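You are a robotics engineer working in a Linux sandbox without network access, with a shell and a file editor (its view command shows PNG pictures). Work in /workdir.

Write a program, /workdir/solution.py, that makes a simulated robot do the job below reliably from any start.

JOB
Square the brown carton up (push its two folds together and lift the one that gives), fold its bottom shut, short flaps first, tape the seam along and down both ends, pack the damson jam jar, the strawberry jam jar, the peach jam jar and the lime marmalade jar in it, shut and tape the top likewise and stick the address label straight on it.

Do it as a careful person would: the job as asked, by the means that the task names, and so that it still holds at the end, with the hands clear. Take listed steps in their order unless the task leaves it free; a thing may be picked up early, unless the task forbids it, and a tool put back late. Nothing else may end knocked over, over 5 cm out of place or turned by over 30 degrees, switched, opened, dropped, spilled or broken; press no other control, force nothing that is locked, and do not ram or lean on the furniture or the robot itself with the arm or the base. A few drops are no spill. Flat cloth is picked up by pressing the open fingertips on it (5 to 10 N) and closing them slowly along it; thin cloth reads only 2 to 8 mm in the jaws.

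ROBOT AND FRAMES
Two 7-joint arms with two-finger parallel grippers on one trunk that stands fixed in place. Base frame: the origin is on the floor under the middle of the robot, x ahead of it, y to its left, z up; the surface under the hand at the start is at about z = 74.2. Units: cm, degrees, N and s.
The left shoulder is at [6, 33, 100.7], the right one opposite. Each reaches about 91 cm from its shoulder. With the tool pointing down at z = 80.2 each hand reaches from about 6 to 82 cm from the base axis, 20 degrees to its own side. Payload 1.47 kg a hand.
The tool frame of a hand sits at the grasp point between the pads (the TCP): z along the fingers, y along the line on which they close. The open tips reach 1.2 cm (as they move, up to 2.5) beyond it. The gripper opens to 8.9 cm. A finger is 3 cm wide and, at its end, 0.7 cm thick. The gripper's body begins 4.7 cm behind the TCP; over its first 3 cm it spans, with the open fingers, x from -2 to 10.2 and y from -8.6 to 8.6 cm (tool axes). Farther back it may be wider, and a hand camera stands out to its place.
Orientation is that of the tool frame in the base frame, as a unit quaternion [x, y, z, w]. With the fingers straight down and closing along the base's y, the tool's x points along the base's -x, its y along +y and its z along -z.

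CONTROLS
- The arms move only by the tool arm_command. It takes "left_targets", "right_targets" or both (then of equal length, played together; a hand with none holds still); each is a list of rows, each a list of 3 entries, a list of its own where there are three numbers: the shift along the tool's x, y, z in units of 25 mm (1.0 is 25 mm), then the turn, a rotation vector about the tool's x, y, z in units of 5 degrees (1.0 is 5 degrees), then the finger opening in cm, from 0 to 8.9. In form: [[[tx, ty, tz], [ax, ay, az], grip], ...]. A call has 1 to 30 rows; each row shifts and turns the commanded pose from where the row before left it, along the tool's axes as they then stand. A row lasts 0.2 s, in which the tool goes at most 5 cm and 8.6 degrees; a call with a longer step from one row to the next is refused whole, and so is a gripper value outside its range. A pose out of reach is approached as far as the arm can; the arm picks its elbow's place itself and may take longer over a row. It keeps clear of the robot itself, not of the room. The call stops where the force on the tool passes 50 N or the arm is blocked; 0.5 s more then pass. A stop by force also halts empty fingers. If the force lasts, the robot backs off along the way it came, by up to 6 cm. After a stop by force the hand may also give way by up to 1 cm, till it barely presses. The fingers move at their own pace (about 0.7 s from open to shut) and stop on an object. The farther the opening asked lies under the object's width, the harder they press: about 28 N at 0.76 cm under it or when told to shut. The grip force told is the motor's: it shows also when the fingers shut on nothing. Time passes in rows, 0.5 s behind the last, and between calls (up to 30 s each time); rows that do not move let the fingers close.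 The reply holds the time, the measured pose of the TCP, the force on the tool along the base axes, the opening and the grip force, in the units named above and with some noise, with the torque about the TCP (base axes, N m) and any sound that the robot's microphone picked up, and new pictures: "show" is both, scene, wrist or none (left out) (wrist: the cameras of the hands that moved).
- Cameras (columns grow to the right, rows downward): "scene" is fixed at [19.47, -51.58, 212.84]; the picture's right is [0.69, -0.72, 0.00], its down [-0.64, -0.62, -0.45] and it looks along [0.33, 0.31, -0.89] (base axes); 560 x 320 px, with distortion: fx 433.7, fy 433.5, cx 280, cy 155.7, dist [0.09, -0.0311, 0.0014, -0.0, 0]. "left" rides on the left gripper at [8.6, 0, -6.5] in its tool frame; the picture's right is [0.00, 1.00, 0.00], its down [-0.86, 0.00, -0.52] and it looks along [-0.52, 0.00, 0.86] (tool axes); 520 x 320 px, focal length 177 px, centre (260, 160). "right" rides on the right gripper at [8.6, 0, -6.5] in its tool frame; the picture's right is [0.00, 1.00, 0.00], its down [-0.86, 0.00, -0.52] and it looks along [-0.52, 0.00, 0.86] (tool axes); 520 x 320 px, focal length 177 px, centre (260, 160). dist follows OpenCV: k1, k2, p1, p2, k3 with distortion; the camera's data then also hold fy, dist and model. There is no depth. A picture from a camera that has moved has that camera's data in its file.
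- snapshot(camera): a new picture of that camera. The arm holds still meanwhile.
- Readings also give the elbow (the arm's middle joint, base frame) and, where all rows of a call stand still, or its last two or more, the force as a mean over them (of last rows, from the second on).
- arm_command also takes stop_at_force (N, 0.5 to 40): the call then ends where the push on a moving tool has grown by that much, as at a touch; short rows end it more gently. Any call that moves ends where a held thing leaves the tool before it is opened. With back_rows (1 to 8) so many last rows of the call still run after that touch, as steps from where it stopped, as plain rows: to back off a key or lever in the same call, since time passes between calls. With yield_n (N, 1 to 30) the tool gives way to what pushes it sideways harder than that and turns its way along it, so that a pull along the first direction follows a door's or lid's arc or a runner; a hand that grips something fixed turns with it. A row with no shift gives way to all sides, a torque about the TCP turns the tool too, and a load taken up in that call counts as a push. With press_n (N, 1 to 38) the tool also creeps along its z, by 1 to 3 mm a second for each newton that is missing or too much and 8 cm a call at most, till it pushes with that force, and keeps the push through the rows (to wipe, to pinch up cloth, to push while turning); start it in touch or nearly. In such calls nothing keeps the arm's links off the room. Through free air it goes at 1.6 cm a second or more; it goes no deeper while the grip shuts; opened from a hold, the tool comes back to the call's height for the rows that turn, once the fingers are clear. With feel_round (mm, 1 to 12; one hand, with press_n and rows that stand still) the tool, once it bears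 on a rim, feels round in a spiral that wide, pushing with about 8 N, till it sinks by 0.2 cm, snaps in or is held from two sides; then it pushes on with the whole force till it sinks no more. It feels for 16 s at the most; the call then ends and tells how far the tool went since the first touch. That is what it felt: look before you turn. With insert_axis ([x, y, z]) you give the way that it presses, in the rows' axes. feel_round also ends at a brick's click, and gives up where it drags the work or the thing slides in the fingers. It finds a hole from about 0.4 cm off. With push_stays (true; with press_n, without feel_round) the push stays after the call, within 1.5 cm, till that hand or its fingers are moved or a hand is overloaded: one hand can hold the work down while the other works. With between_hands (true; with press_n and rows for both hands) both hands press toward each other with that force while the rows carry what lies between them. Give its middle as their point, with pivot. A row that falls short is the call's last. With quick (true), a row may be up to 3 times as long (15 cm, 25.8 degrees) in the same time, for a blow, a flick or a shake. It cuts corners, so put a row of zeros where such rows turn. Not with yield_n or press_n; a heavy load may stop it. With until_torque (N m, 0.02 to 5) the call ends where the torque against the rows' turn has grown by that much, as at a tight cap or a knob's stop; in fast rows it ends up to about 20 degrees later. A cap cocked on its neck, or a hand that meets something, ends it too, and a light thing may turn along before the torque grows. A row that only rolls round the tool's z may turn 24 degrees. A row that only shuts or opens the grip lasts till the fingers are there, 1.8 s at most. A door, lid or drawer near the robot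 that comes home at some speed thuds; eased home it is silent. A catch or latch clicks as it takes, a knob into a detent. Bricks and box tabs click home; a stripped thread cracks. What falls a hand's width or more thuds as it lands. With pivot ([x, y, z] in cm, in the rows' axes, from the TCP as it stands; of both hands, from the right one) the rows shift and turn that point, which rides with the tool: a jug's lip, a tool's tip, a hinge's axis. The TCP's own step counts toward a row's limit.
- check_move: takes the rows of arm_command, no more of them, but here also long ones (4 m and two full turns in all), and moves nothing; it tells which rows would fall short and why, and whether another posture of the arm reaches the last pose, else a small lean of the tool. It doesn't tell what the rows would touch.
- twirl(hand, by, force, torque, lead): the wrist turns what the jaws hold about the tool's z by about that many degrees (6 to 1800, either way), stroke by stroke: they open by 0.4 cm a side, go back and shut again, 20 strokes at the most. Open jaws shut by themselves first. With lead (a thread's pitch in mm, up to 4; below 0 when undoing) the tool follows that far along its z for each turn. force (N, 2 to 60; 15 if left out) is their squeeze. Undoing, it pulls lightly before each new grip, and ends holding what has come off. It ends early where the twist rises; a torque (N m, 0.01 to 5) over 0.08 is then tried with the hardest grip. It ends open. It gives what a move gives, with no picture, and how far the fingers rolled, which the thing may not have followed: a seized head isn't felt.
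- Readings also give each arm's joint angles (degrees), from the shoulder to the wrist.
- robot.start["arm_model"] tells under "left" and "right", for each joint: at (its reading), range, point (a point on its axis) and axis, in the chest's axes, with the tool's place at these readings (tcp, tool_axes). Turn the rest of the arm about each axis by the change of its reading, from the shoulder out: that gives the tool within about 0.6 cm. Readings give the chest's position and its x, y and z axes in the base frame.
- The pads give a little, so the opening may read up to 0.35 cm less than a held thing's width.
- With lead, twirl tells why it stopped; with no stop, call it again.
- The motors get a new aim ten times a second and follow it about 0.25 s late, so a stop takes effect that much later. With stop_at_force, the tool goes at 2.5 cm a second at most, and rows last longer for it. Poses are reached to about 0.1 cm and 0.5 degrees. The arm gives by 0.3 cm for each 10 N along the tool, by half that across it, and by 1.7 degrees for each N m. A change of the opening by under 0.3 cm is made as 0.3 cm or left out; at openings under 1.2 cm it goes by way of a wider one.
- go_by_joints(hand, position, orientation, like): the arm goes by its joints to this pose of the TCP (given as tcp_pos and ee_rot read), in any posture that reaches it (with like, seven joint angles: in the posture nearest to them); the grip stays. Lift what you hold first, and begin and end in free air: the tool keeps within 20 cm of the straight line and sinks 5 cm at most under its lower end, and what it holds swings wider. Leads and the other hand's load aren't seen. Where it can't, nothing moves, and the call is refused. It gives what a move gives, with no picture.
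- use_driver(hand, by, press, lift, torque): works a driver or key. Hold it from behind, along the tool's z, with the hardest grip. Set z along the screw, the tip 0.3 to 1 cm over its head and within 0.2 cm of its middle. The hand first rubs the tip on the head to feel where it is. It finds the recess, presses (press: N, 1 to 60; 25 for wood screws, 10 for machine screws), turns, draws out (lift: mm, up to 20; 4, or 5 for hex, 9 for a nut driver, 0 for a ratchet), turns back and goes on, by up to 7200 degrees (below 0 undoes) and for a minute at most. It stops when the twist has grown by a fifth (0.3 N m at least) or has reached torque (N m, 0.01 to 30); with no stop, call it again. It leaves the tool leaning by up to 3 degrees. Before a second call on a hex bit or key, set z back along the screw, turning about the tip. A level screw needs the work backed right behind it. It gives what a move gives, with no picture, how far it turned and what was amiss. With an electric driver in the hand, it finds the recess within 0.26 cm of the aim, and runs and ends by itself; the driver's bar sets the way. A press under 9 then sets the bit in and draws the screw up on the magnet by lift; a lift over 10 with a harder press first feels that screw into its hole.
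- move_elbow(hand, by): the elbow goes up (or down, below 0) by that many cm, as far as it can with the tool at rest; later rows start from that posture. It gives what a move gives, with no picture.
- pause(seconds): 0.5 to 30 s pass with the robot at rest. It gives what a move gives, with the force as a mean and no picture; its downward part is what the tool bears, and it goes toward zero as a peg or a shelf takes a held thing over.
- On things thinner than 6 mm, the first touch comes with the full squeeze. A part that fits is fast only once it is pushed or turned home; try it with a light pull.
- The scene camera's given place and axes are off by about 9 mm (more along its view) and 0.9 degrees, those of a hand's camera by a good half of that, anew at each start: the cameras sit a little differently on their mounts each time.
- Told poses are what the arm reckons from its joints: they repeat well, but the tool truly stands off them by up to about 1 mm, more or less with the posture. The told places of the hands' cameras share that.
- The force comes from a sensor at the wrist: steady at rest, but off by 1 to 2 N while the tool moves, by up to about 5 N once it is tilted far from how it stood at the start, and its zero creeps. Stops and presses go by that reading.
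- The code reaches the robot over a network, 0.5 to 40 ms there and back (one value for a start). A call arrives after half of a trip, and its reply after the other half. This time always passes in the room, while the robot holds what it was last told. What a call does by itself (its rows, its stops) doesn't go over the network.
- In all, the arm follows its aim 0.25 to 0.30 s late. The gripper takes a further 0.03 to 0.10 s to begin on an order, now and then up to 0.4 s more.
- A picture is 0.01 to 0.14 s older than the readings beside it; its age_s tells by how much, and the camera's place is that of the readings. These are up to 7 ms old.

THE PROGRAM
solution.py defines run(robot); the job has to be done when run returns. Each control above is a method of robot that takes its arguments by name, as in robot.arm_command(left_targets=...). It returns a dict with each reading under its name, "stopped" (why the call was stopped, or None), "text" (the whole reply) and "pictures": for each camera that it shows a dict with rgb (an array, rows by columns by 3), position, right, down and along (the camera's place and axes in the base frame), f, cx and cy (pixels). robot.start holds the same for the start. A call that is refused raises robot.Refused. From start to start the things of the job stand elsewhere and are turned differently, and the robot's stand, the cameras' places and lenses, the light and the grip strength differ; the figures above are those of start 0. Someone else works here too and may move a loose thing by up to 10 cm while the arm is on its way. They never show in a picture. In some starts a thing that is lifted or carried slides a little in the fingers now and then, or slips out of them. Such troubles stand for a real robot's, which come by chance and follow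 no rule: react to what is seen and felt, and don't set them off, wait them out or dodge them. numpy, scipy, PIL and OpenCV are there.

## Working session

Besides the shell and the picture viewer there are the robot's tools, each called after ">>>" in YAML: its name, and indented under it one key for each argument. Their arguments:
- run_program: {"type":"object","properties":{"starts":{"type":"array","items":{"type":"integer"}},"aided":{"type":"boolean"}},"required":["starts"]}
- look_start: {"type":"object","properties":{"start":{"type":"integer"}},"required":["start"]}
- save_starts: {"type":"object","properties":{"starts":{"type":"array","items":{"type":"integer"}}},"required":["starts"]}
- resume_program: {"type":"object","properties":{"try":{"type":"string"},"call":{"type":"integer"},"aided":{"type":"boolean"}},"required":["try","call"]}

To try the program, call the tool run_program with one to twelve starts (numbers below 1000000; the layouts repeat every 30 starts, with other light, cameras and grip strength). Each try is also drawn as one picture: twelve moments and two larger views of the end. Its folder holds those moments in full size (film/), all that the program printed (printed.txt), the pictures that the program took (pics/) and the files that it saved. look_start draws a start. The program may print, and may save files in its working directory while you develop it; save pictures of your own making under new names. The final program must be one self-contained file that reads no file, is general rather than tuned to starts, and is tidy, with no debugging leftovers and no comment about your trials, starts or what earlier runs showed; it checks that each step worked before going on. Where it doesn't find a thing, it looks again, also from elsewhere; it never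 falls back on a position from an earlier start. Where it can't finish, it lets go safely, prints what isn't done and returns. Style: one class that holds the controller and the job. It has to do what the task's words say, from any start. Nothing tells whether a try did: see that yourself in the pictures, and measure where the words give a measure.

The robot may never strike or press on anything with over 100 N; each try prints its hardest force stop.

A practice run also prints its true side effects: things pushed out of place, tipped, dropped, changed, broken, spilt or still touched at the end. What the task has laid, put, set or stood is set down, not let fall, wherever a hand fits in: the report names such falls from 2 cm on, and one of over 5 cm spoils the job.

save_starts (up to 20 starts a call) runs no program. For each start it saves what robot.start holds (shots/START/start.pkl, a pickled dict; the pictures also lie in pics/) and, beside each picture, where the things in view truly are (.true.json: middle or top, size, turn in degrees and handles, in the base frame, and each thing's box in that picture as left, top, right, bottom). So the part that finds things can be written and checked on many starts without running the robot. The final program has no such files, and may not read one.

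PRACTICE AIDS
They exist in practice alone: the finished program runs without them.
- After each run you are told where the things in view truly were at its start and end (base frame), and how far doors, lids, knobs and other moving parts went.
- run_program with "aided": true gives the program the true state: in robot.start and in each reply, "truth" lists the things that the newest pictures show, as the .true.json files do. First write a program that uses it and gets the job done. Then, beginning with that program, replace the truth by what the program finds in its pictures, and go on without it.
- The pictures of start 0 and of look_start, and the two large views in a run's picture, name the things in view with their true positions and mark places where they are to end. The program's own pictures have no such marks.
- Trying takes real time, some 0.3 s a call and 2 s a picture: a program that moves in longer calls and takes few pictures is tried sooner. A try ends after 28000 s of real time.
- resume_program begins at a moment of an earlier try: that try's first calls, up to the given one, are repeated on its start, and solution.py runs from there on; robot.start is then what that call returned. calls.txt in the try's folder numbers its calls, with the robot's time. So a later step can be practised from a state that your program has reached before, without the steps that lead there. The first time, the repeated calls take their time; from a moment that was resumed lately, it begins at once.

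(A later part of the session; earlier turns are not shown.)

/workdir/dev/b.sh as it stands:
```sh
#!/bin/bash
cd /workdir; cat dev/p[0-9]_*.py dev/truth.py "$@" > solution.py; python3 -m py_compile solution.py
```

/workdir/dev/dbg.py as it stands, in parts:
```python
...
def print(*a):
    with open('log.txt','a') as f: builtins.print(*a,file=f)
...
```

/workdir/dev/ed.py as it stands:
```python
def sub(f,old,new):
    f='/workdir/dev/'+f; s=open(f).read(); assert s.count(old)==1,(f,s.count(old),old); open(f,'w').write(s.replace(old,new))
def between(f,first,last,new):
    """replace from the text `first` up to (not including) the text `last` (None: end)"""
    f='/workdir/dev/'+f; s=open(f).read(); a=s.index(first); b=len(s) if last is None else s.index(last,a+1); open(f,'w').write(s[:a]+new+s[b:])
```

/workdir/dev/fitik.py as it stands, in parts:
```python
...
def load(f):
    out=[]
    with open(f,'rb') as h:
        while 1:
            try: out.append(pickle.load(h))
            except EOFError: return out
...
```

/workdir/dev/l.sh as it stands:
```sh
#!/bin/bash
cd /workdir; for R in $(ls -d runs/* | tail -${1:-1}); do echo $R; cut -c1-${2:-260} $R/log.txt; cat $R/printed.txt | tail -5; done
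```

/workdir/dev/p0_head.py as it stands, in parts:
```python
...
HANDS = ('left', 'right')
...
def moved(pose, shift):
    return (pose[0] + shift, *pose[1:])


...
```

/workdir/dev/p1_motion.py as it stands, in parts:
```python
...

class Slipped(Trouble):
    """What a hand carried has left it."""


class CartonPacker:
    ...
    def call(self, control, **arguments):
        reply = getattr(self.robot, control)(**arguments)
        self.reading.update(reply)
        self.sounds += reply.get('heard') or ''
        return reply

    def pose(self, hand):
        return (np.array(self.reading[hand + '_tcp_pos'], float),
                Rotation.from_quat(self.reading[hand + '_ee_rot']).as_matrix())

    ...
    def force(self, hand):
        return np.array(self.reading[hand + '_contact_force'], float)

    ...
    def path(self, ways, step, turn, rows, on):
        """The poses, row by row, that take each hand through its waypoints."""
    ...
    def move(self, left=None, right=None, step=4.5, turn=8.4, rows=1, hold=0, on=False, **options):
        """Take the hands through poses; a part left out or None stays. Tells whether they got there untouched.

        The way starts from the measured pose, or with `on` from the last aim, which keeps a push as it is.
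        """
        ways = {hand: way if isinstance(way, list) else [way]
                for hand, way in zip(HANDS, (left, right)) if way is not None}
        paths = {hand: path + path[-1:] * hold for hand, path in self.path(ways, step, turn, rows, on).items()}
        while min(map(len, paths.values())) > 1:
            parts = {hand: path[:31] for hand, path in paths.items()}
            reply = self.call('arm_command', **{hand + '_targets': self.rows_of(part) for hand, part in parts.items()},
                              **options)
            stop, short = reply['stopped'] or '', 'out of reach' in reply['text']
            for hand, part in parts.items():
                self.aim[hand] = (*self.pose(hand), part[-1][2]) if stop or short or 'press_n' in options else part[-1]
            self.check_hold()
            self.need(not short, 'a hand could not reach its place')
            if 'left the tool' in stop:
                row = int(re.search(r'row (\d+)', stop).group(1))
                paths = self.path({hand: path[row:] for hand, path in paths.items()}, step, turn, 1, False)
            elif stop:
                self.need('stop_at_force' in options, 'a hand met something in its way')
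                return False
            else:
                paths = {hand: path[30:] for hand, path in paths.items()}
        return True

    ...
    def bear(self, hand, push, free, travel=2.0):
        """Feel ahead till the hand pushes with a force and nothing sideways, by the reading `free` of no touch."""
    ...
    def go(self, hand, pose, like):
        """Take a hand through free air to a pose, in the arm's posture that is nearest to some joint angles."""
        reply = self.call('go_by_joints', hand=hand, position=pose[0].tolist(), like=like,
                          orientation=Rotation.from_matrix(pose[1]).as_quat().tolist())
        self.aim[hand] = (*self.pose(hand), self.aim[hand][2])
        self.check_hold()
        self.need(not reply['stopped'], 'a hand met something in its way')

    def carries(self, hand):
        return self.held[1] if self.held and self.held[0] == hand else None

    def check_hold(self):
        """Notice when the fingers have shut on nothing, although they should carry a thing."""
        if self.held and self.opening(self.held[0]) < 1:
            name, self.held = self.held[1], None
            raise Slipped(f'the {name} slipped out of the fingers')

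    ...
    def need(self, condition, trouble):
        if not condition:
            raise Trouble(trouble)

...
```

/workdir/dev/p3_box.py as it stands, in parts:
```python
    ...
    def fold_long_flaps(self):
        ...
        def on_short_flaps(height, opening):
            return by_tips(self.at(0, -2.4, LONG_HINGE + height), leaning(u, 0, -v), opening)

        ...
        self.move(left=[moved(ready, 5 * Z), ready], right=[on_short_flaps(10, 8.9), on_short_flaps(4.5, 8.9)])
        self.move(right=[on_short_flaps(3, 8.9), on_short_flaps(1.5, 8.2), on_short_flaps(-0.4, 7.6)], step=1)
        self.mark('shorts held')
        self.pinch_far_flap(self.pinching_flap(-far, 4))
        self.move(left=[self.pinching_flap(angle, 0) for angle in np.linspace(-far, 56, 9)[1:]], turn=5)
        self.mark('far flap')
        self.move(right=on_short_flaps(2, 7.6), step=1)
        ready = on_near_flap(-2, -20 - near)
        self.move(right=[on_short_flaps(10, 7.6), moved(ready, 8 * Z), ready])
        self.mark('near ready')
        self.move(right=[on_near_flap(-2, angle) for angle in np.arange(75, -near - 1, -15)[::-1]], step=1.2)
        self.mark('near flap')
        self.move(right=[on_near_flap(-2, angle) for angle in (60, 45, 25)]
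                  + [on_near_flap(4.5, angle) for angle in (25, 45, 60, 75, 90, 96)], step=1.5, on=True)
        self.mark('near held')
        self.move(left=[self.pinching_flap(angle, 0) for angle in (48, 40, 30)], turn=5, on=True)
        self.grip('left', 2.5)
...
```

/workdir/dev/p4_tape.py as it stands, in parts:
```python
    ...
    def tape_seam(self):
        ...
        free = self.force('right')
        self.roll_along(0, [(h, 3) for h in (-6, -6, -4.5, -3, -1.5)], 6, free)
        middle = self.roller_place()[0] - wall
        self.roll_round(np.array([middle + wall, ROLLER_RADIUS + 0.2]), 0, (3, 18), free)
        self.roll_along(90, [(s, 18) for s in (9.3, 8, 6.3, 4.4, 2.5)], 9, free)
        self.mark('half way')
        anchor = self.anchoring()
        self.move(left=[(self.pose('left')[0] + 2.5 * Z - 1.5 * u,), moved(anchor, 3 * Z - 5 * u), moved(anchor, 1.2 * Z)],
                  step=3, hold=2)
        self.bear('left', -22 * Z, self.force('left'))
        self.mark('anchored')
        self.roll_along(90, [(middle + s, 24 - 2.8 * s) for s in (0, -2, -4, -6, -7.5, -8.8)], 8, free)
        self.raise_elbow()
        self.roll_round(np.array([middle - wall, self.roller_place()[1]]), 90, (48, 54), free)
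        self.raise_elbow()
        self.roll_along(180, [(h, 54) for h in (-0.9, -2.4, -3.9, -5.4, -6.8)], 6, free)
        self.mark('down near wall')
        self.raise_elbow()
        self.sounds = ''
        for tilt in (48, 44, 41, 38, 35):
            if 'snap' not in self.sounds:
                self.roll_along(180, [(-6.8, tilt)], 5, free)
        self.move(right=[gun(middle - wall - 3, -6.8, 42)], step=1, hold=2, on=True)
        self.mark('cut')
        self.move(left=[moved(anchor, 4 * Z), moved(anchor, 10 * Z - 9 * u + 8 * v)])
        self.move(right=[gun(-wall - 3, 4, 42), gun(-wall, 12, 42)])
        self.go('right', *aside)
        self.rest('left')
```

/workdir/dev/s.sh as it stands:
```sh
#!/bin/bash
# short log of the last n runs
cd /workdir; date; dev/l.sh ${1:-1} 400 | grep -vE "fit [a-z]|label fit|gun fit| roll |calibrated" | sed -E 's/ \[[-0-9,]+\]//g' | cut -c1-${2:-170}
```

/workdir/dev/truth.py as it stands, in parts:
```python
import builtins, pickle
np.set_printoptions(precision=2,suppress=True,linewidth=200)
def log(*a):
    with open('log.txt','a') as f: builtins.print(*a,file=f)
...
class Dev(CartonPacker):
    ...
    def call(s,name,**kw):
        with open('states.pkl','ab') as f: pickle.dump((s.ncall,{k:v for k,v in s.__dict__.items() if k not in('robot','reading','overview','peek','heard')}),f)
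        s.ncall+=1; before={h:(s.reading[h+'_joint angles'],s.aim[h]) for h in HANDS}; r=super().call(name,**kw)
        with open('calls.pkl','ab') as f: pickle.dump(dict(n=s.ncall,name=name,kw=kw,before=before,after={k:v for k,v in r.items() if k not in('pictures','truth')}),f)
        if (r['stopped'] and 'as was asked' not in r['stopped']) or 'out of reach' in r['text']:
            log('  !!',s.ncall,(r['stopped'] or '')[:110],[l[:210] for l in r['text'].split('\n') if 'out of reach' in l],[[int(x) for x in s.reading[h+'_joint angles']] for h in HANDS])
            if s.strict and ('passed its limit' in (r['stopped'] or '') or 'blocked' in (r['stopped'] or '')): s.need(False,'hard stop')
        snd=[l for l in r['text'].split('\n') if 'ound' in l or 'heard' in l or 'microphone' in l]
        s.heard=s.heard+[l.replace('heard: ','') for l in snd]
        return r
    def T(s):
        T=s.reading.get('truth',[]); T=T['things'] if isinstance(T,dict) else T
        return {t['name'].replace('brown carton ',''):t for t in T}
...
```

```bash
cd /workdir && dev/s.sh | grep -vE "over carton"
```

```text
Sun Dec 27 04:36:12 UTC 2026
runs/058_start0
242 pinched L[-4.0,7.2,9.5] F[-0.1,0.0,1.6] w0.4 R[-0.1,-4.3,9.6] F[0.0,-0.2,0.1] w0.0
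243 splayed L[-4.0,10.9,6.5] F[0.7,-4.3,0.8] w0.4 R[0.0,-11.6,7.6] F[-1.2,2.5,4.5] w0.0
      bat=-33.8 lt=-0.0 rt=-0.0 ft=-27.3 baw=91.9 lw=88.1 rw=88.1 babo=90.0 lbo=89.7 | bc[-0.1,7.0,-0.3] baw[0.3,-7.3,-0.3] lw[-10.0,-0.1,-0.3] rw[10.3,-0.1,-0.3] -39.0
251 carton fit [ 59.69 -19.38 -38.46  -0.38  30.75  31.29] 0.95
      true [60.0,-19.2,78.9] -38.6 wall 88.1
251 packed 0
256 jar gripped L[-51.5,29.9,30.4] F[-0.3,0.2,0.3] w3.0 R[-27.0,24.5,-2.5] F[0.4,-0.0,0.1] w5.0
259 jar down L[-51.5,29.9,30.4] F[-0.2,0.3,0.1] w3.0 R[-4.1,3.7,-1.3] F[0.7,0.2,0.6] w5.0
264 carton fit [ 59.52 -18.95 -38.54  -0.21  32.55  24.2 ] 0.95
      true [59.6,-19.0,78.9] -38.6 wall 88.1
264 packed [-4.39  2.36] 0
269 jar gripped L[-51.1,29.6,30.4] F[-0.0,0.4,0.2] w3.0 R[-25.3,12.4,-2.6] F[0.5,-0.6,2.7] w5.0
272 jar down L[-51.1,29.6,30.4] F[-0.1,0.3,0.1] w3.0 R[4.2,3.7,-1.4] F[0.3,0.5,0.1] w5.0
277 carton fit [ 59.9  -18.89 -38.82  -0.93  37.21  24.71] 0.96
      true [59.9,-19.1,78.9] -38.4 wall 88.1
277 packed [-4.46  2.15] [4.06 2.26] 0
283 jar gripped L[-35.4,28.3,-2.8] F[-0.2,0.5,0.2] w5.0 R[-0.1,-22.1,33.6] F[0.1,-0.1,0.5] w8.9
287 jar down L[-17.9,18.9,-2.8] F[-0.0,0.6,0.0] w4.9 R[-0.1,-22.1,33.6] F[-0.2,-0.2,0.1] w8.9
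296 jar gripped L[-51.5,29.0,30.7] F[-0.2,0.5,0.2] w6.1 R[-18.4,18.8,-2.8] F[-0.1,-0.1,0.5] w5.0
299 jar down L[-51.5,29.0,30.7] F[-0.2,0.5,0.1] w6.1 R[4.5,-3.0,-1.6] F[0.2,0.1,-1.6] w5.0
304 carton fit [ 59.85 -19.05 -38.42  -0.72  37.06  25.59] 0.96
      true [59.9,-19.2,78.9] -38.2 wall 88.1
304 packed [-4.5   2.27] [4.1  2.41] [ 4.79 -3.02] 0
310 jar gripped L[-20.3,32.7,-2.6] F[-0.0,0.4,0.1] w5.0 R[-0.3,-21.8,33.5] F[0.1,-0.2,0.6] w8.9
314 jar down L[-16.9,19.5,-2.6] F[-0.3,0.2,0.6] w5.0 R[-0.3,-21.8,33.5] F[-0.0,-0.4,0.1] w8.9
323 jar gripped L[-51.3,29.6,30.6] F[-0.0,0.4,0.1] w6.2 R[-18.0,19.5,-2.7] F[-0.0,0.4,0.3] w4.9
326 jar down L[-51.3,29.6,30.6] F[-0.2,0.4,-0.1] w6.2 R[-4.2,-2.9,-1.0] F[0.6,0.7,0.7] w4.9
331 carton fit [ 59.84 -19.02 -38.51  -0.7   36.63  25.48] 0.96
      true [59.8,-19.1,78.9] -38.6 wall 88.1
331 packed [-4.48  2.2 ] [4.1  2.36] [ 4.74 -3.04] [-4.97 -3.28] 0
      lt=-1.3 bat=-33.8 ft=-27.3 rt=-1.4 lw=88.1 baw=91.9 rw=88.1 lbo=89.7 babo=90.0 | bc[-0.1,7.1,-0.3] djj[-4.5,2.3,-1.2] sjj[4.3,2.6,-1.2] pjj[5.0,-2.9,-1.2] lmj[-4.9,
333 short ready L[-13.4,0.0,9.0] F[0.6,0.4,0.0] w0.0 R[13.5,0.7,9.1] F[0.1,-0.1,0.9] w0.0
334 short over L[-5.5,0.0,5.2] F[1.2,1.4,5.1] w0.0 R[5.2,0.6,4.0] F[-0.3,-1.6,4.8] w0.0
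      rt=91.5 lt=87.6 lw=88.1 rw=88.1 ft=-27.3 bat=-33.8 rbo=89.7 baw=91.9 lbo=89.7 | bc[-0.1,7.1,-0.3] djj[-4.5,2.3,-1.2] sjj[4.3,2.6,-1.2] pjj[5.0,-2.9,-1.2] lmj[-4.9,-
338 short released L[-15.0,6.0,17.6] F[0.5,0.3,-0.2] w0.0 R[7.4,0.5,14.7] F[-0.0,0.2,0.6] w0.0
      rt=54.1 ft=-27.3 bat=-33.7 lt=52.3 rw=88.1 baw=91.9 rbo=89.7 lw=88.1 babo=90.0 | bc[-0.1,7.1,-0.3] djj[-4.5,2.3,-1.2] sjj[4.2,2.6,-1.2] pjj[5.0,-2.9,-1.2] lmj[-4.9,
341 shorts held L[-13.1,11.1,12.0] F[0.7,0.1,0.3] w4.0 R[0.0,-2.3,4.4] F[0.5,1.0,4.6] w7.6
      bat=-33.7 lt=84.8 rt=85.4 baw=91.9 ft=-27.4 babo=90.0 lw=88.1 rw=88.1 fbo=90.0 | bc[-0.1,7.1,-0.3] djj[-4.5,2.3,-1.2] sjj[4.2,2.6,-1.2] pjj[5.0,-2.9,-1.2] lmj[-4.9,
344 pinched L[-7.0,9.4,8.7] F[0.8,1.2,0.2] w0.4 R[0.0,-2.4,4.4] F[0.7,0.8,4.4] w7.6
345 far flap L[-7.0,3.0,7.5] F[0.8,-0.2,-3.1] w0.4 R[-0.1,-2.4,4.2] F[-0.1,0.0,1.9] w7.6
347 near ready L[-7.1,4.1,7.4] F[0.1,9.3,-3.1] w0.4 R[-1.5,-13.1,7.3] F[1.5,-13.9,12.6] w0.0
348 near flap L[-7.0,3.6,7.4] F[2.1,5.2,-4.0] w0.4 R[-2.5,-2.2,6.0] F[-1.2,-6.4,7.7] w0.0
349 near held L[-7.1,3.2,7.4] F[1.4,3.8,-2.5] w0.4 R[4.0,-1.5,5.1] F[-0.0,-3.8,9.0] w0.0
353 over L[-4.9,-0.1,10.8] F[1.0,1.3,1.4] w8.9 R[4.0,-1.4,5.1] F[0.6,-2.6,8.0] w0.0
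354 hold L[-5.0,-0.2,6.1] F[2.3,0.0,4.3] w3.6 R[4.0,-1.4,5.1] F[0.9,-2.1,8.0] w0.0
360 shut L[-5.1,-0.2,5.6] F[1.6,1.2,18.5] w3.6 R[3.9,-11.5,16.5] F[0.4,0.1,0.0] w0.0
      lt=90.0 lw=88.4 bat=90.3 ft=90.3 lbo=89.7 baw=91.6 rt=90.0 babo=90.0 fbo=90.0 | bc[-0.3,7.7,-0.3] djj[-4.6,2.6,-1.2] sjj[4.2,3.1,-1.2] pjj[4.9,-2.5,-1.2] lmj[-4.9,-
363 carton fit [ 59.93 -18.72 -36.94  -0.25   0.     0.  ] 0.96
      true [60.2,-18.6,78.9] -37.2 wall 88.4
371 at gun L[-5.0,-0.4,5.6] F[1.4,1.5,18.3] w3.6 R[18.7,-25.3,-3.7] F[0.7,0.3,-0.1] w6.5
373 gun level L[-5.0,-0.4,5.6] F[1.1,1.5,18.5] w3.6 R[16.2,-27.1,17.5] F[-0.2,-0.1,-3.7] w2.2 roller[30.0,-21.0,2.5]
374 gun in hand [48.97  0.26  0.03] 0.99
377 gun in hand [48.76  0.39 -0.05] 0.99
395 half way L[-5.0,-0.4,5.6] F[0.8,1.5,18.5] w3.6 R[0.1,1.4,24.0] F[1.6,0.4,3.7] w2.2 roller[2.6,0.1,1.1]
397 anchored L[-0.4,5.8,5.0] F[-0.3,0.0,2.9] w0.0 R[0.1,1.4,24.0] F[1.1,-0.1,5.1] w2.2 roller[2.6,0.1,1.1]
  !! 404  ['right hand out of reach, approached as far as the arm can: row 1'] [[-9, 59, 60, 99, 45, -2, -26], [7, -8, 59, 148, 82, -40, 79]]
415 down near wall L[-0.3,5.8,5.1] F[1.2,0.0,3.4] w0.0 R[-23.7,1.4,11.5] F[-3.3,0.6,-4.1] w2.2 roller[-11.5,0.1,-6.8]
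419 cut L[-0.3,5.8,5.1] F[0.9,0.1,3.7] w0.0 R[-24.2,1.4,13.6] F[1.0,0.4,-4.3] w2.2 roller[-14.8,-0.0,-6.9]
      ft=90.2 lt=89.9 bat=90.1 rt=89.9 lw=88.4 baw=91.6 rw=88.4 | bc[0.2,7.4,-0.3] lmj[-4.6,-3.1,-1.2] lw[-9.9,0.3,-0.3] baw[0.5,-7.0,-0.3] rw[10.6,0.2,-0.3] None
           ~~~~~~~~~~~~^^
Refused: it found no way there; nothing moved
```

```bash
cd /workdir && sed -n '/^377/,$p' runs/058_start0/log.txt | grep -vE "^ +lt|roll (11|12|10)\.[0-9] (-6|-4|-3|0|1)\.[0-9] [0-9] " | cut -c1-210 | head -50; python3 - <<'E'
import pickle,numpy as np
np.set_printoptions(precision=1,suppress=True,linewidth=200)
f=open('/workdir/runs/058_start0/calls.pkl','rb')
while True:
    try: c=pickle.load(f)
    except EOFError: break
    a=c['after']
    if 394<=c['n']<=398: print(c['n'],c['name'],{k:len(v) if 'targ' in k else v for k,v in c['kw'].items()},a['stopped'],np.array(a['left_tcp_pos']),np.array(a['left_contact_force']),np.array(a['left_joint angles']))
    if c['n']>=377 and c['n']%3==0: print('   R',c['n'],np.array(a['right_joint angles']).round())
print(c['n'],np.array(a['right_joint angles']).round(),a['right_tcp_pos'],a['left_tcp_pos'])
E
```

```text
377 gun in hand [48.76  0.39 -0.05] 0.99
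384 roll 11.5 -1.5 3 0 f=5.3,0.9 at [11.5,-1.5] aim [10.5,-1.4] F[5.9,-0.3,-3.0] LF[0.8,1.6,18.7] rip
385 roll 11.5 -0.2 3 0 f=3.1,0.7 at [11.4,-0.3] aim [11.0,-0.1] F[3.7,0.4,-3.2] LF[0.6,1.5,18.6]
388 roll 10.8 1.1 12 54 f=1.3,1.8 at [10.6,0.8] aim [10.5,1.0] F[1.9,0.4,-2.1] LF[0.6,1.4,18.9]
389 roll 10.4 1.3 15 72 f=1.0,2.3 at [10.1,1.1] aim [10.2,1.2] F[1.6,0.4,-1.6] LF[1.1,1.4,18.6]
390 roll 9.9 1.4 18 90 f=0.3,2.7 at [9.6,1.1] aim [9.9,1.2] F[0.9,0.6,-1.2] LF[0.9,1.4,18.5]
391 roll 9.3 1.1 18 90 f=1.3,8.4 at [9.4,1.1] aim [9.2,0.6] F[1.9,0.2,4.5] LF[1.1,1.5,18.4] rip
392 roll 8.0 1.1 18 90 f=0.9,8.5 at [8.2,1.1] aim [7.9,0.6] F[1.5,0.2,4.6] LF[1.1,1.4,18.5]
393 roll 6.3 1.1 18 90 f=1.0,8.4 at [6.4,1.1] aim [6.2,0.6] F[1.6,0.5,4.5] LF[1.0,1.4,18.4] rip
394 roll 4.4 1.1 18 90 f=0.9,8.6 at [4.6,1.1] aim [4.3,0.6] F[1.5,0.2,4.7] LF[1.1,1.3,18.3] rip
395 roll 2.5 1.1 18 90 f=1.0,7.6 at [2.6,1.1] aim [2.4,0.6] F[1.6,0.4,3.7] LF[0.8,1.5,18.5] rip
395 half way L[-5.0,-0.4,5.6] F[0.8,1.5,18.5] w3.6 [24,42,38,107,55,-33,-61] R[0.1,1.4,24.0] F[1.6,0.4,3.7] w2.2 [-5,-9,18,129,46,22,96] roller[2.6,0.1,1.1]
397 anchored L[-0.4,5.8,5.0] F[-0.3,0.0,2.9] w0.0 [-9,59,60,99,45,-2,-26] R[0.1,1.4,24.0] F[1.1,-0.1,5.1] w2.2 [-5,-9,18,129,46,22,96] roller[2.6,0.1,1.1]
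398 roll -0.1 1.1 24 90 f=0.3,7.1 at [-0.1,1.1] aim [-0.3,0.6] F[0.9,0.3,3.2] LF[-0.5,-0.0,3.6] rip
399 roll -2.1 1.1 29 90 f=0.8,6.9 at [-2.0,1.1] aim [-2.4,0.6] F[1.4,0.8,3.0] LF[-0.1,-0.1,3.6] rip, rip
400 roll -4.1 1.1 35 90 f=0.6,7.2 at [-4.1,1.0] aim [-4.5,0.5] F[1.2,0.5,3.3] LF[-0.8,0.0,3.6] rip
401 roll -6.1 1.0 40 90 f=1.0,7.7 at [-6.2,1.0] aim [-6.5,0.4] F[1.6,0.8,3.8] LF[-0.3,-0.1,3.7] rip
402 roll -7.6 1.0 45 90 f=1.6,7.5 at [-7.7,0.9] aim [-8.0,0.3] F[2.2,0.6,3.6] LF[-0.4,-0.2,3.7] rip
403 roll -8.9 0.9 48 90 f=0.7,8.1 at [-8.9,0.9] aim [-9.3,0.1] F[1.3,0.5,4.2] LF[-0.4,-0.0,3.9] rip
  !! 404  ['right hand out of reach, approached as far as the arm can: row 1'] [[-9, 59, 60, 99, 45, -2, -26], [7, -8, 59, 148, 82, -40, 79]]
405 roll -10.1 0.9 48 90 f=0.7,4.0 at [-10.2,0.9] aim [-10.3,0.6] F[1.3,0.4,0.1] LF[-0.4,0.1,4.0]
406 roll -10.6 0.8 49 108 f=-1.9,1.7 at [-11.1,0.3] aim [-10.7,0.6] F[-1.3,1.0,-2.2] LF[-0.9,-0.0,4.2]
407 roll -11.0 0.6 50 126 f=0.2,-0.5 at [-11.1,0.5] aim [-11.0,0.5] F[0.8,0.5,-4.4] LF[-0.5,-0.2,4.2]
408 roll -11.4 0.3 51 144 f=0.6,-0.3 at [-11.3,0.2] aim [-11.2,0.2] F[1.2,0.7,-4.2] LF[-0.6,-0.1,4.2]
409 roll -11.6 -0.2 52 162 f=-1.1,0.5 at [-11.6,-0.2] aim [-11.3,-0.1] F[-0.5,0.7,-3.4] LF[-0.4,-0.1,4.0]
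410 roll -11.7 -0.7 54 180 f=-1.3,-0.6 at [-11.6,-0.7] aim [-11.4,-0.5] F[-0.7,0.8,-4.5] LF[-0.4,-0.1,4.0]
411 roll -11.6 -0.9 54 180 f=-3.6,-0.2 at [-11.6,-1.0] aim [-11.0,-0.6] F[-3.0,0.6,-4.1] LF[-0.2,-0.0,3.9] rip
412 roll -11.6 -2.4 54 180 f=-3.0,-0.1 at [-11.5,-2.4] aim [-10.9,-2.1] F[-2.4,1.0,-4.0] LF[0.3,-0.0,3.5] rip
413 roll -11.5 -3.9 54 180 f=-3.5,0.0 at [-11.5,-4.0] aim [-10.9,-3.6] F[-2.9,0.9,-3.9] LF[0.7,0.0,3.5]
414 roll -11.5 -5.4 54 180 f=-4.2,0.1 at [-11.5,-5.4] aim [-10.9,-5.1] F[-3.6,0.8,-3.8] LF[1.1,-0.3,3.4] rip, snap, rip
415 roll -11.5 -6.8 54 180 f=-3.9,-0.2 at [-11.5,-6.8] aim [-10.9,-6.5] F[-3.3,0.6,-4.1] LF[1.2,0.0,3.4] rip
415 down near wall L[-0.3,5.8,5.1] F[1.2,0.0,3.4] w0.0 [-9,59,60,99,45,-3,-26] R[-23.7,1.4,11.5] F[-3.3,0.6,-4.1] w2.2 [16,24,55,150,65,-73,92] roller[-11.5,0.1,-6.8]
416 roll -11.5 -6.8 48 180 f=-3.1,-0.8 at [-11.4,-6.9] aim [-10.9,-6.5] F[-2.5,0.9,-4.7] LF[0.7,0.2,3.6]
417 roll -11.4 -6.8 44 180 f=-4.0,0.3 at [-11.4,-6.8] aim [-10.8,-6.5] F[-3.4,-0.3,-3.6] LF[1.6,0.2,3.1]
418 roll -11.4 -6.8 41 180 f=-6.5,2.0 at [-11.4,-6.6] aim [-10.7,-6.6] F[-5.9,0.6,-1.9] LF[2.0,0.0,3.3] snap
419 cut L[-0.3,5.8,5.1] F[0.9,0.1,3.7] w0.0 [-9,59,60,99,45,-3,-26] R[-24.2,1.4,13.6] F[1.0,0.4,-4.3] w2.2 [5,3,65,151,76,-47,92] roller[-14.8,-0.0,-6.9]
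      ft=90.2 lt=89.9 bat=90.1 rt=89.9 lw=88.4 baw=91.6 rw=88.4 | bc[0.2,7.4,-0.3] lmj[-4.6,-3.1,-1.2] lw[-9.9,0.3,-0.3] baw[0.5,-7.0,-0.3] rw[10.6,0.2,-0.3] None
   R 378 [-14.  22.  12.  99.  43.  42.  94.]
   R 381 [-13.  18.  13. 104.  45.  38.  92.]
   R 384 [-13.  15.  12. 101.  42.  43.  98.]
   R 387 [-11.   9.  12. 106.  42.  39.  97.]
   R 390 [ -8.   1.  15. 118.  44.  28.  93.]
   R 393 [ -7.  -4.  16. 124.  46.  24.  93.]
394 arm_command {'right_targets': 5} None [ 54.2 -14.8  86.3] [ 1.7  0.4 18.3] [ 24.2  42.7  38.5 107.4  55.2 -33.9 -61.2]
395 arm_command {'right_targets': 5} None [ 54.2 -14.8  86.3] [ 1.5  0.7 18.5] [ 24.2  42.7  38.5 107.5  55.2 -33.9 -61.2]
396 arm_command {'left_targets': 15} None [ 62.4 -11.8  85.8] [ 0.  -0.2  0.3] [ -9.3  58.3  59.9  99.3  45.9  -2.5 -25.7]
   R 396 [ -5.  -9.  18. 130.  46.  23.  96.]
397 arm_command {'left_targets': 2} None [ 62.4 -11.8  85.5] [-0.2  0.2  2.9] [ -9.4  59.   60.2  99.3  45.7  -2.9 -26.2]
398 arm_command {'right_targets': 11} None [ 62.4 -11.8  85.5] [-0.4  0.3  3.6] [ -9.4  59.   60.2  99.3  45.7  -2.9 -26.2]
   R 399 [ -0. -20.  29. 145.  48.   4. 101.]
   R 402 [-13. -34.  65. 157.  50. -11. 116.]
   R 405 [  8. -10.  59. 147.  87. -38.  76.]
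   R 408 [  9.  -1.  64. 148.  82. -50.  81.]
   R 411 [ 10.   6.  64. 149.  78. -58.  83.]
   R 414 [ 15.  20.  58. 151.  68. -70.  91.]
   R 417 [  2.   3.  62. 154.  67. -45.  96.]Traceback (most recent call last):
  File "<stdin>", line 9, in <module>
KeyError: 'right_joint angles'
```

```bash
cd /workdir && python3 - <<'E'
exec(open('dev/ed.py').read())
sub('p1_motion.py',"""        reply = getattr(self.robot, control)(**arguments)
""","""        try:
            reply = getattr(self.robot, control)(**arguments)
        except self.robot.Refused as refusal:
            raise Refusal(f'the robot refused a move ({refusal})') from None
""")
sub('p1_motion.py','class Slipped(','''class Refusal(Trouble):
    """The robot refused a call."""


class Slipped(''')
between('p1_motion.py',"        reply = self.call('go_by_joints'","    def carries","""        for share in (0.3, 0.5, 1, 1):
            try:
                reply = self.call('go_by_joints', hand=hand, position=pose[0].tolist(), like=like,
                                  orientation=Rotation.from_matrix(pose[1]).as_quat().tolist())
            except Refusal:
                way = self.path({hand: [pose[:2]]}, 4.5, 8.4, 1, False)[hand]
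                self.move(**{hand: way[round(share * (len(way) - 1))]})
                continue
            self.aim[hand] = (*self.pose(hand), self.aim[hand][2])
            self.check_hold()
            self.need(not reply['stopped'], 'a hand met something in its way')
            return

""")
sub('p1_motion.py',"""            for hand, part in parts.items():
                self.aim[hand] = (*self.pose(hand), part[-1][2]) if stop or short or 'press_n' in options else part[-1]
""","""            self.aim.update({hand: part[-1] for hand, part in parts.items()})
            for hand in HANDS if stop else parts if short or 'press_n' in options else ():
                self.aim[hand] = (*self.pose(hand), self.aim[hand][2])
""")
sub('p4_tape.py',"""                  step=3, hold=2)
        self.bear('left', -22 * Z, self.force('left'))
""","""                  step=3, hold=2, on=True)
        self.need(self.bear('left', -22 * Z, self.force('left'), travel=3), 'the left hand missed the lid')
""")
sub('p4_tape.py',"moved(anchor, 10 * Z - 9 * u + 8 * v)])","moved(anchor, 10 * Z - 9 * u + 8 * v)], on=True)")
sub('p3_box.py',"self.move(right=[on_short_flaps(10, 7.6), moved(ready, 8 * Z), ready])","self.move(right=[on_short_flaps(10, 7.6), moved(ready, 9 * Z - 2.5 * v), moved(ready, -2.5 * v), ready])")
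sub('truth.py',"r=super().call(name,**kw)","r=s.logged(name,kw)")
sub('truth.py',"    def T(s):","""    def logged(s,name,kw):
        try: return super().call(name,**kw)
        except Refusal as e: s.ncall-=REFUSED_FREE; log('  !!',s.ncall,name,e); raise
    def T(s):""")
sub('truth.py',"import builtins, pickle","import builtins, pickle\nREFUSED_FREE=0")
E
tail -4 runs/058_start0/calls.txt | cut -c1-200; grep -nE "^ *(33[6-9]|340)\b" runs/058_start0/calls.txt | cut -c1-160
```

```text
419 790.4 s arm_command
420 790.4 s snapshot
421 792.0 s arm_command
422 793.5 s arm_command
336:336 655.3 s pause
337:337 657.3 s arm_command
338:338 658.8 s arm_command
339:339 658.8 s snapshot
340:340 662.1 s arm_command
```

```bash
cd /workdir && ls dev runs | head -120 && wc -l dev/p*.py
```

```text
dev:
b.sh
cal.py
core.py
dbg.py
dry.py
dryjob.py
ed.py
fitik.py
flap.py
gun.py
kin.py
kv.py
l.sh
m.sh
mats.pkl
mont.py
old
p0_head.py
p0_shapes.py
p1_motion.py
p2_vision.py
p3_box.py
p4_tape.py
p5_jars.py
p6_run.py
r.sh
s.sh
shots.py
study.py
study2.py
study3.py
truth.py
vis.py
x1.py
x2.py
x3.py

runs:
002_start1
004_start0
005_start0
006_start0
007_start0
008_start0
009_start0
010_start0
011_start0
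012_start0
013_start0
014_start0
015_start0
016_start0
017_start0
018_start0
019_start0
020_start0
021_start0
022_start0
023_start0
024_start0
025_start0
026_start0
027_start0
028_start0
029_start0
030_start0
031_start0
032_start0
033_start0
034_start0
035_start0
036_start0
037_start0
038_start0
039_start0
040_start0
041_start0
042_start0
043_start0
044_start0
045_start0
046_start0
047_start0
048_start42
048_start49
048_start50
048_start59
049_start31
049_start49
049_start50
049_start59
050_start0
051_start0
052_start0
053_start0
054_start0
055_start0
056_start0
057_start0
058_start0
  127 dev/p0_head.py
  164 dev/p0_shapes.py
  161 dev/p1_motion.py
  233 dev/p2_vision.py
  325 dev/p3_box.py
  135 dev/p4_tape.py
  110 dev/p5_jars.py
   46 dev/p6_run.py
 1301 total
```

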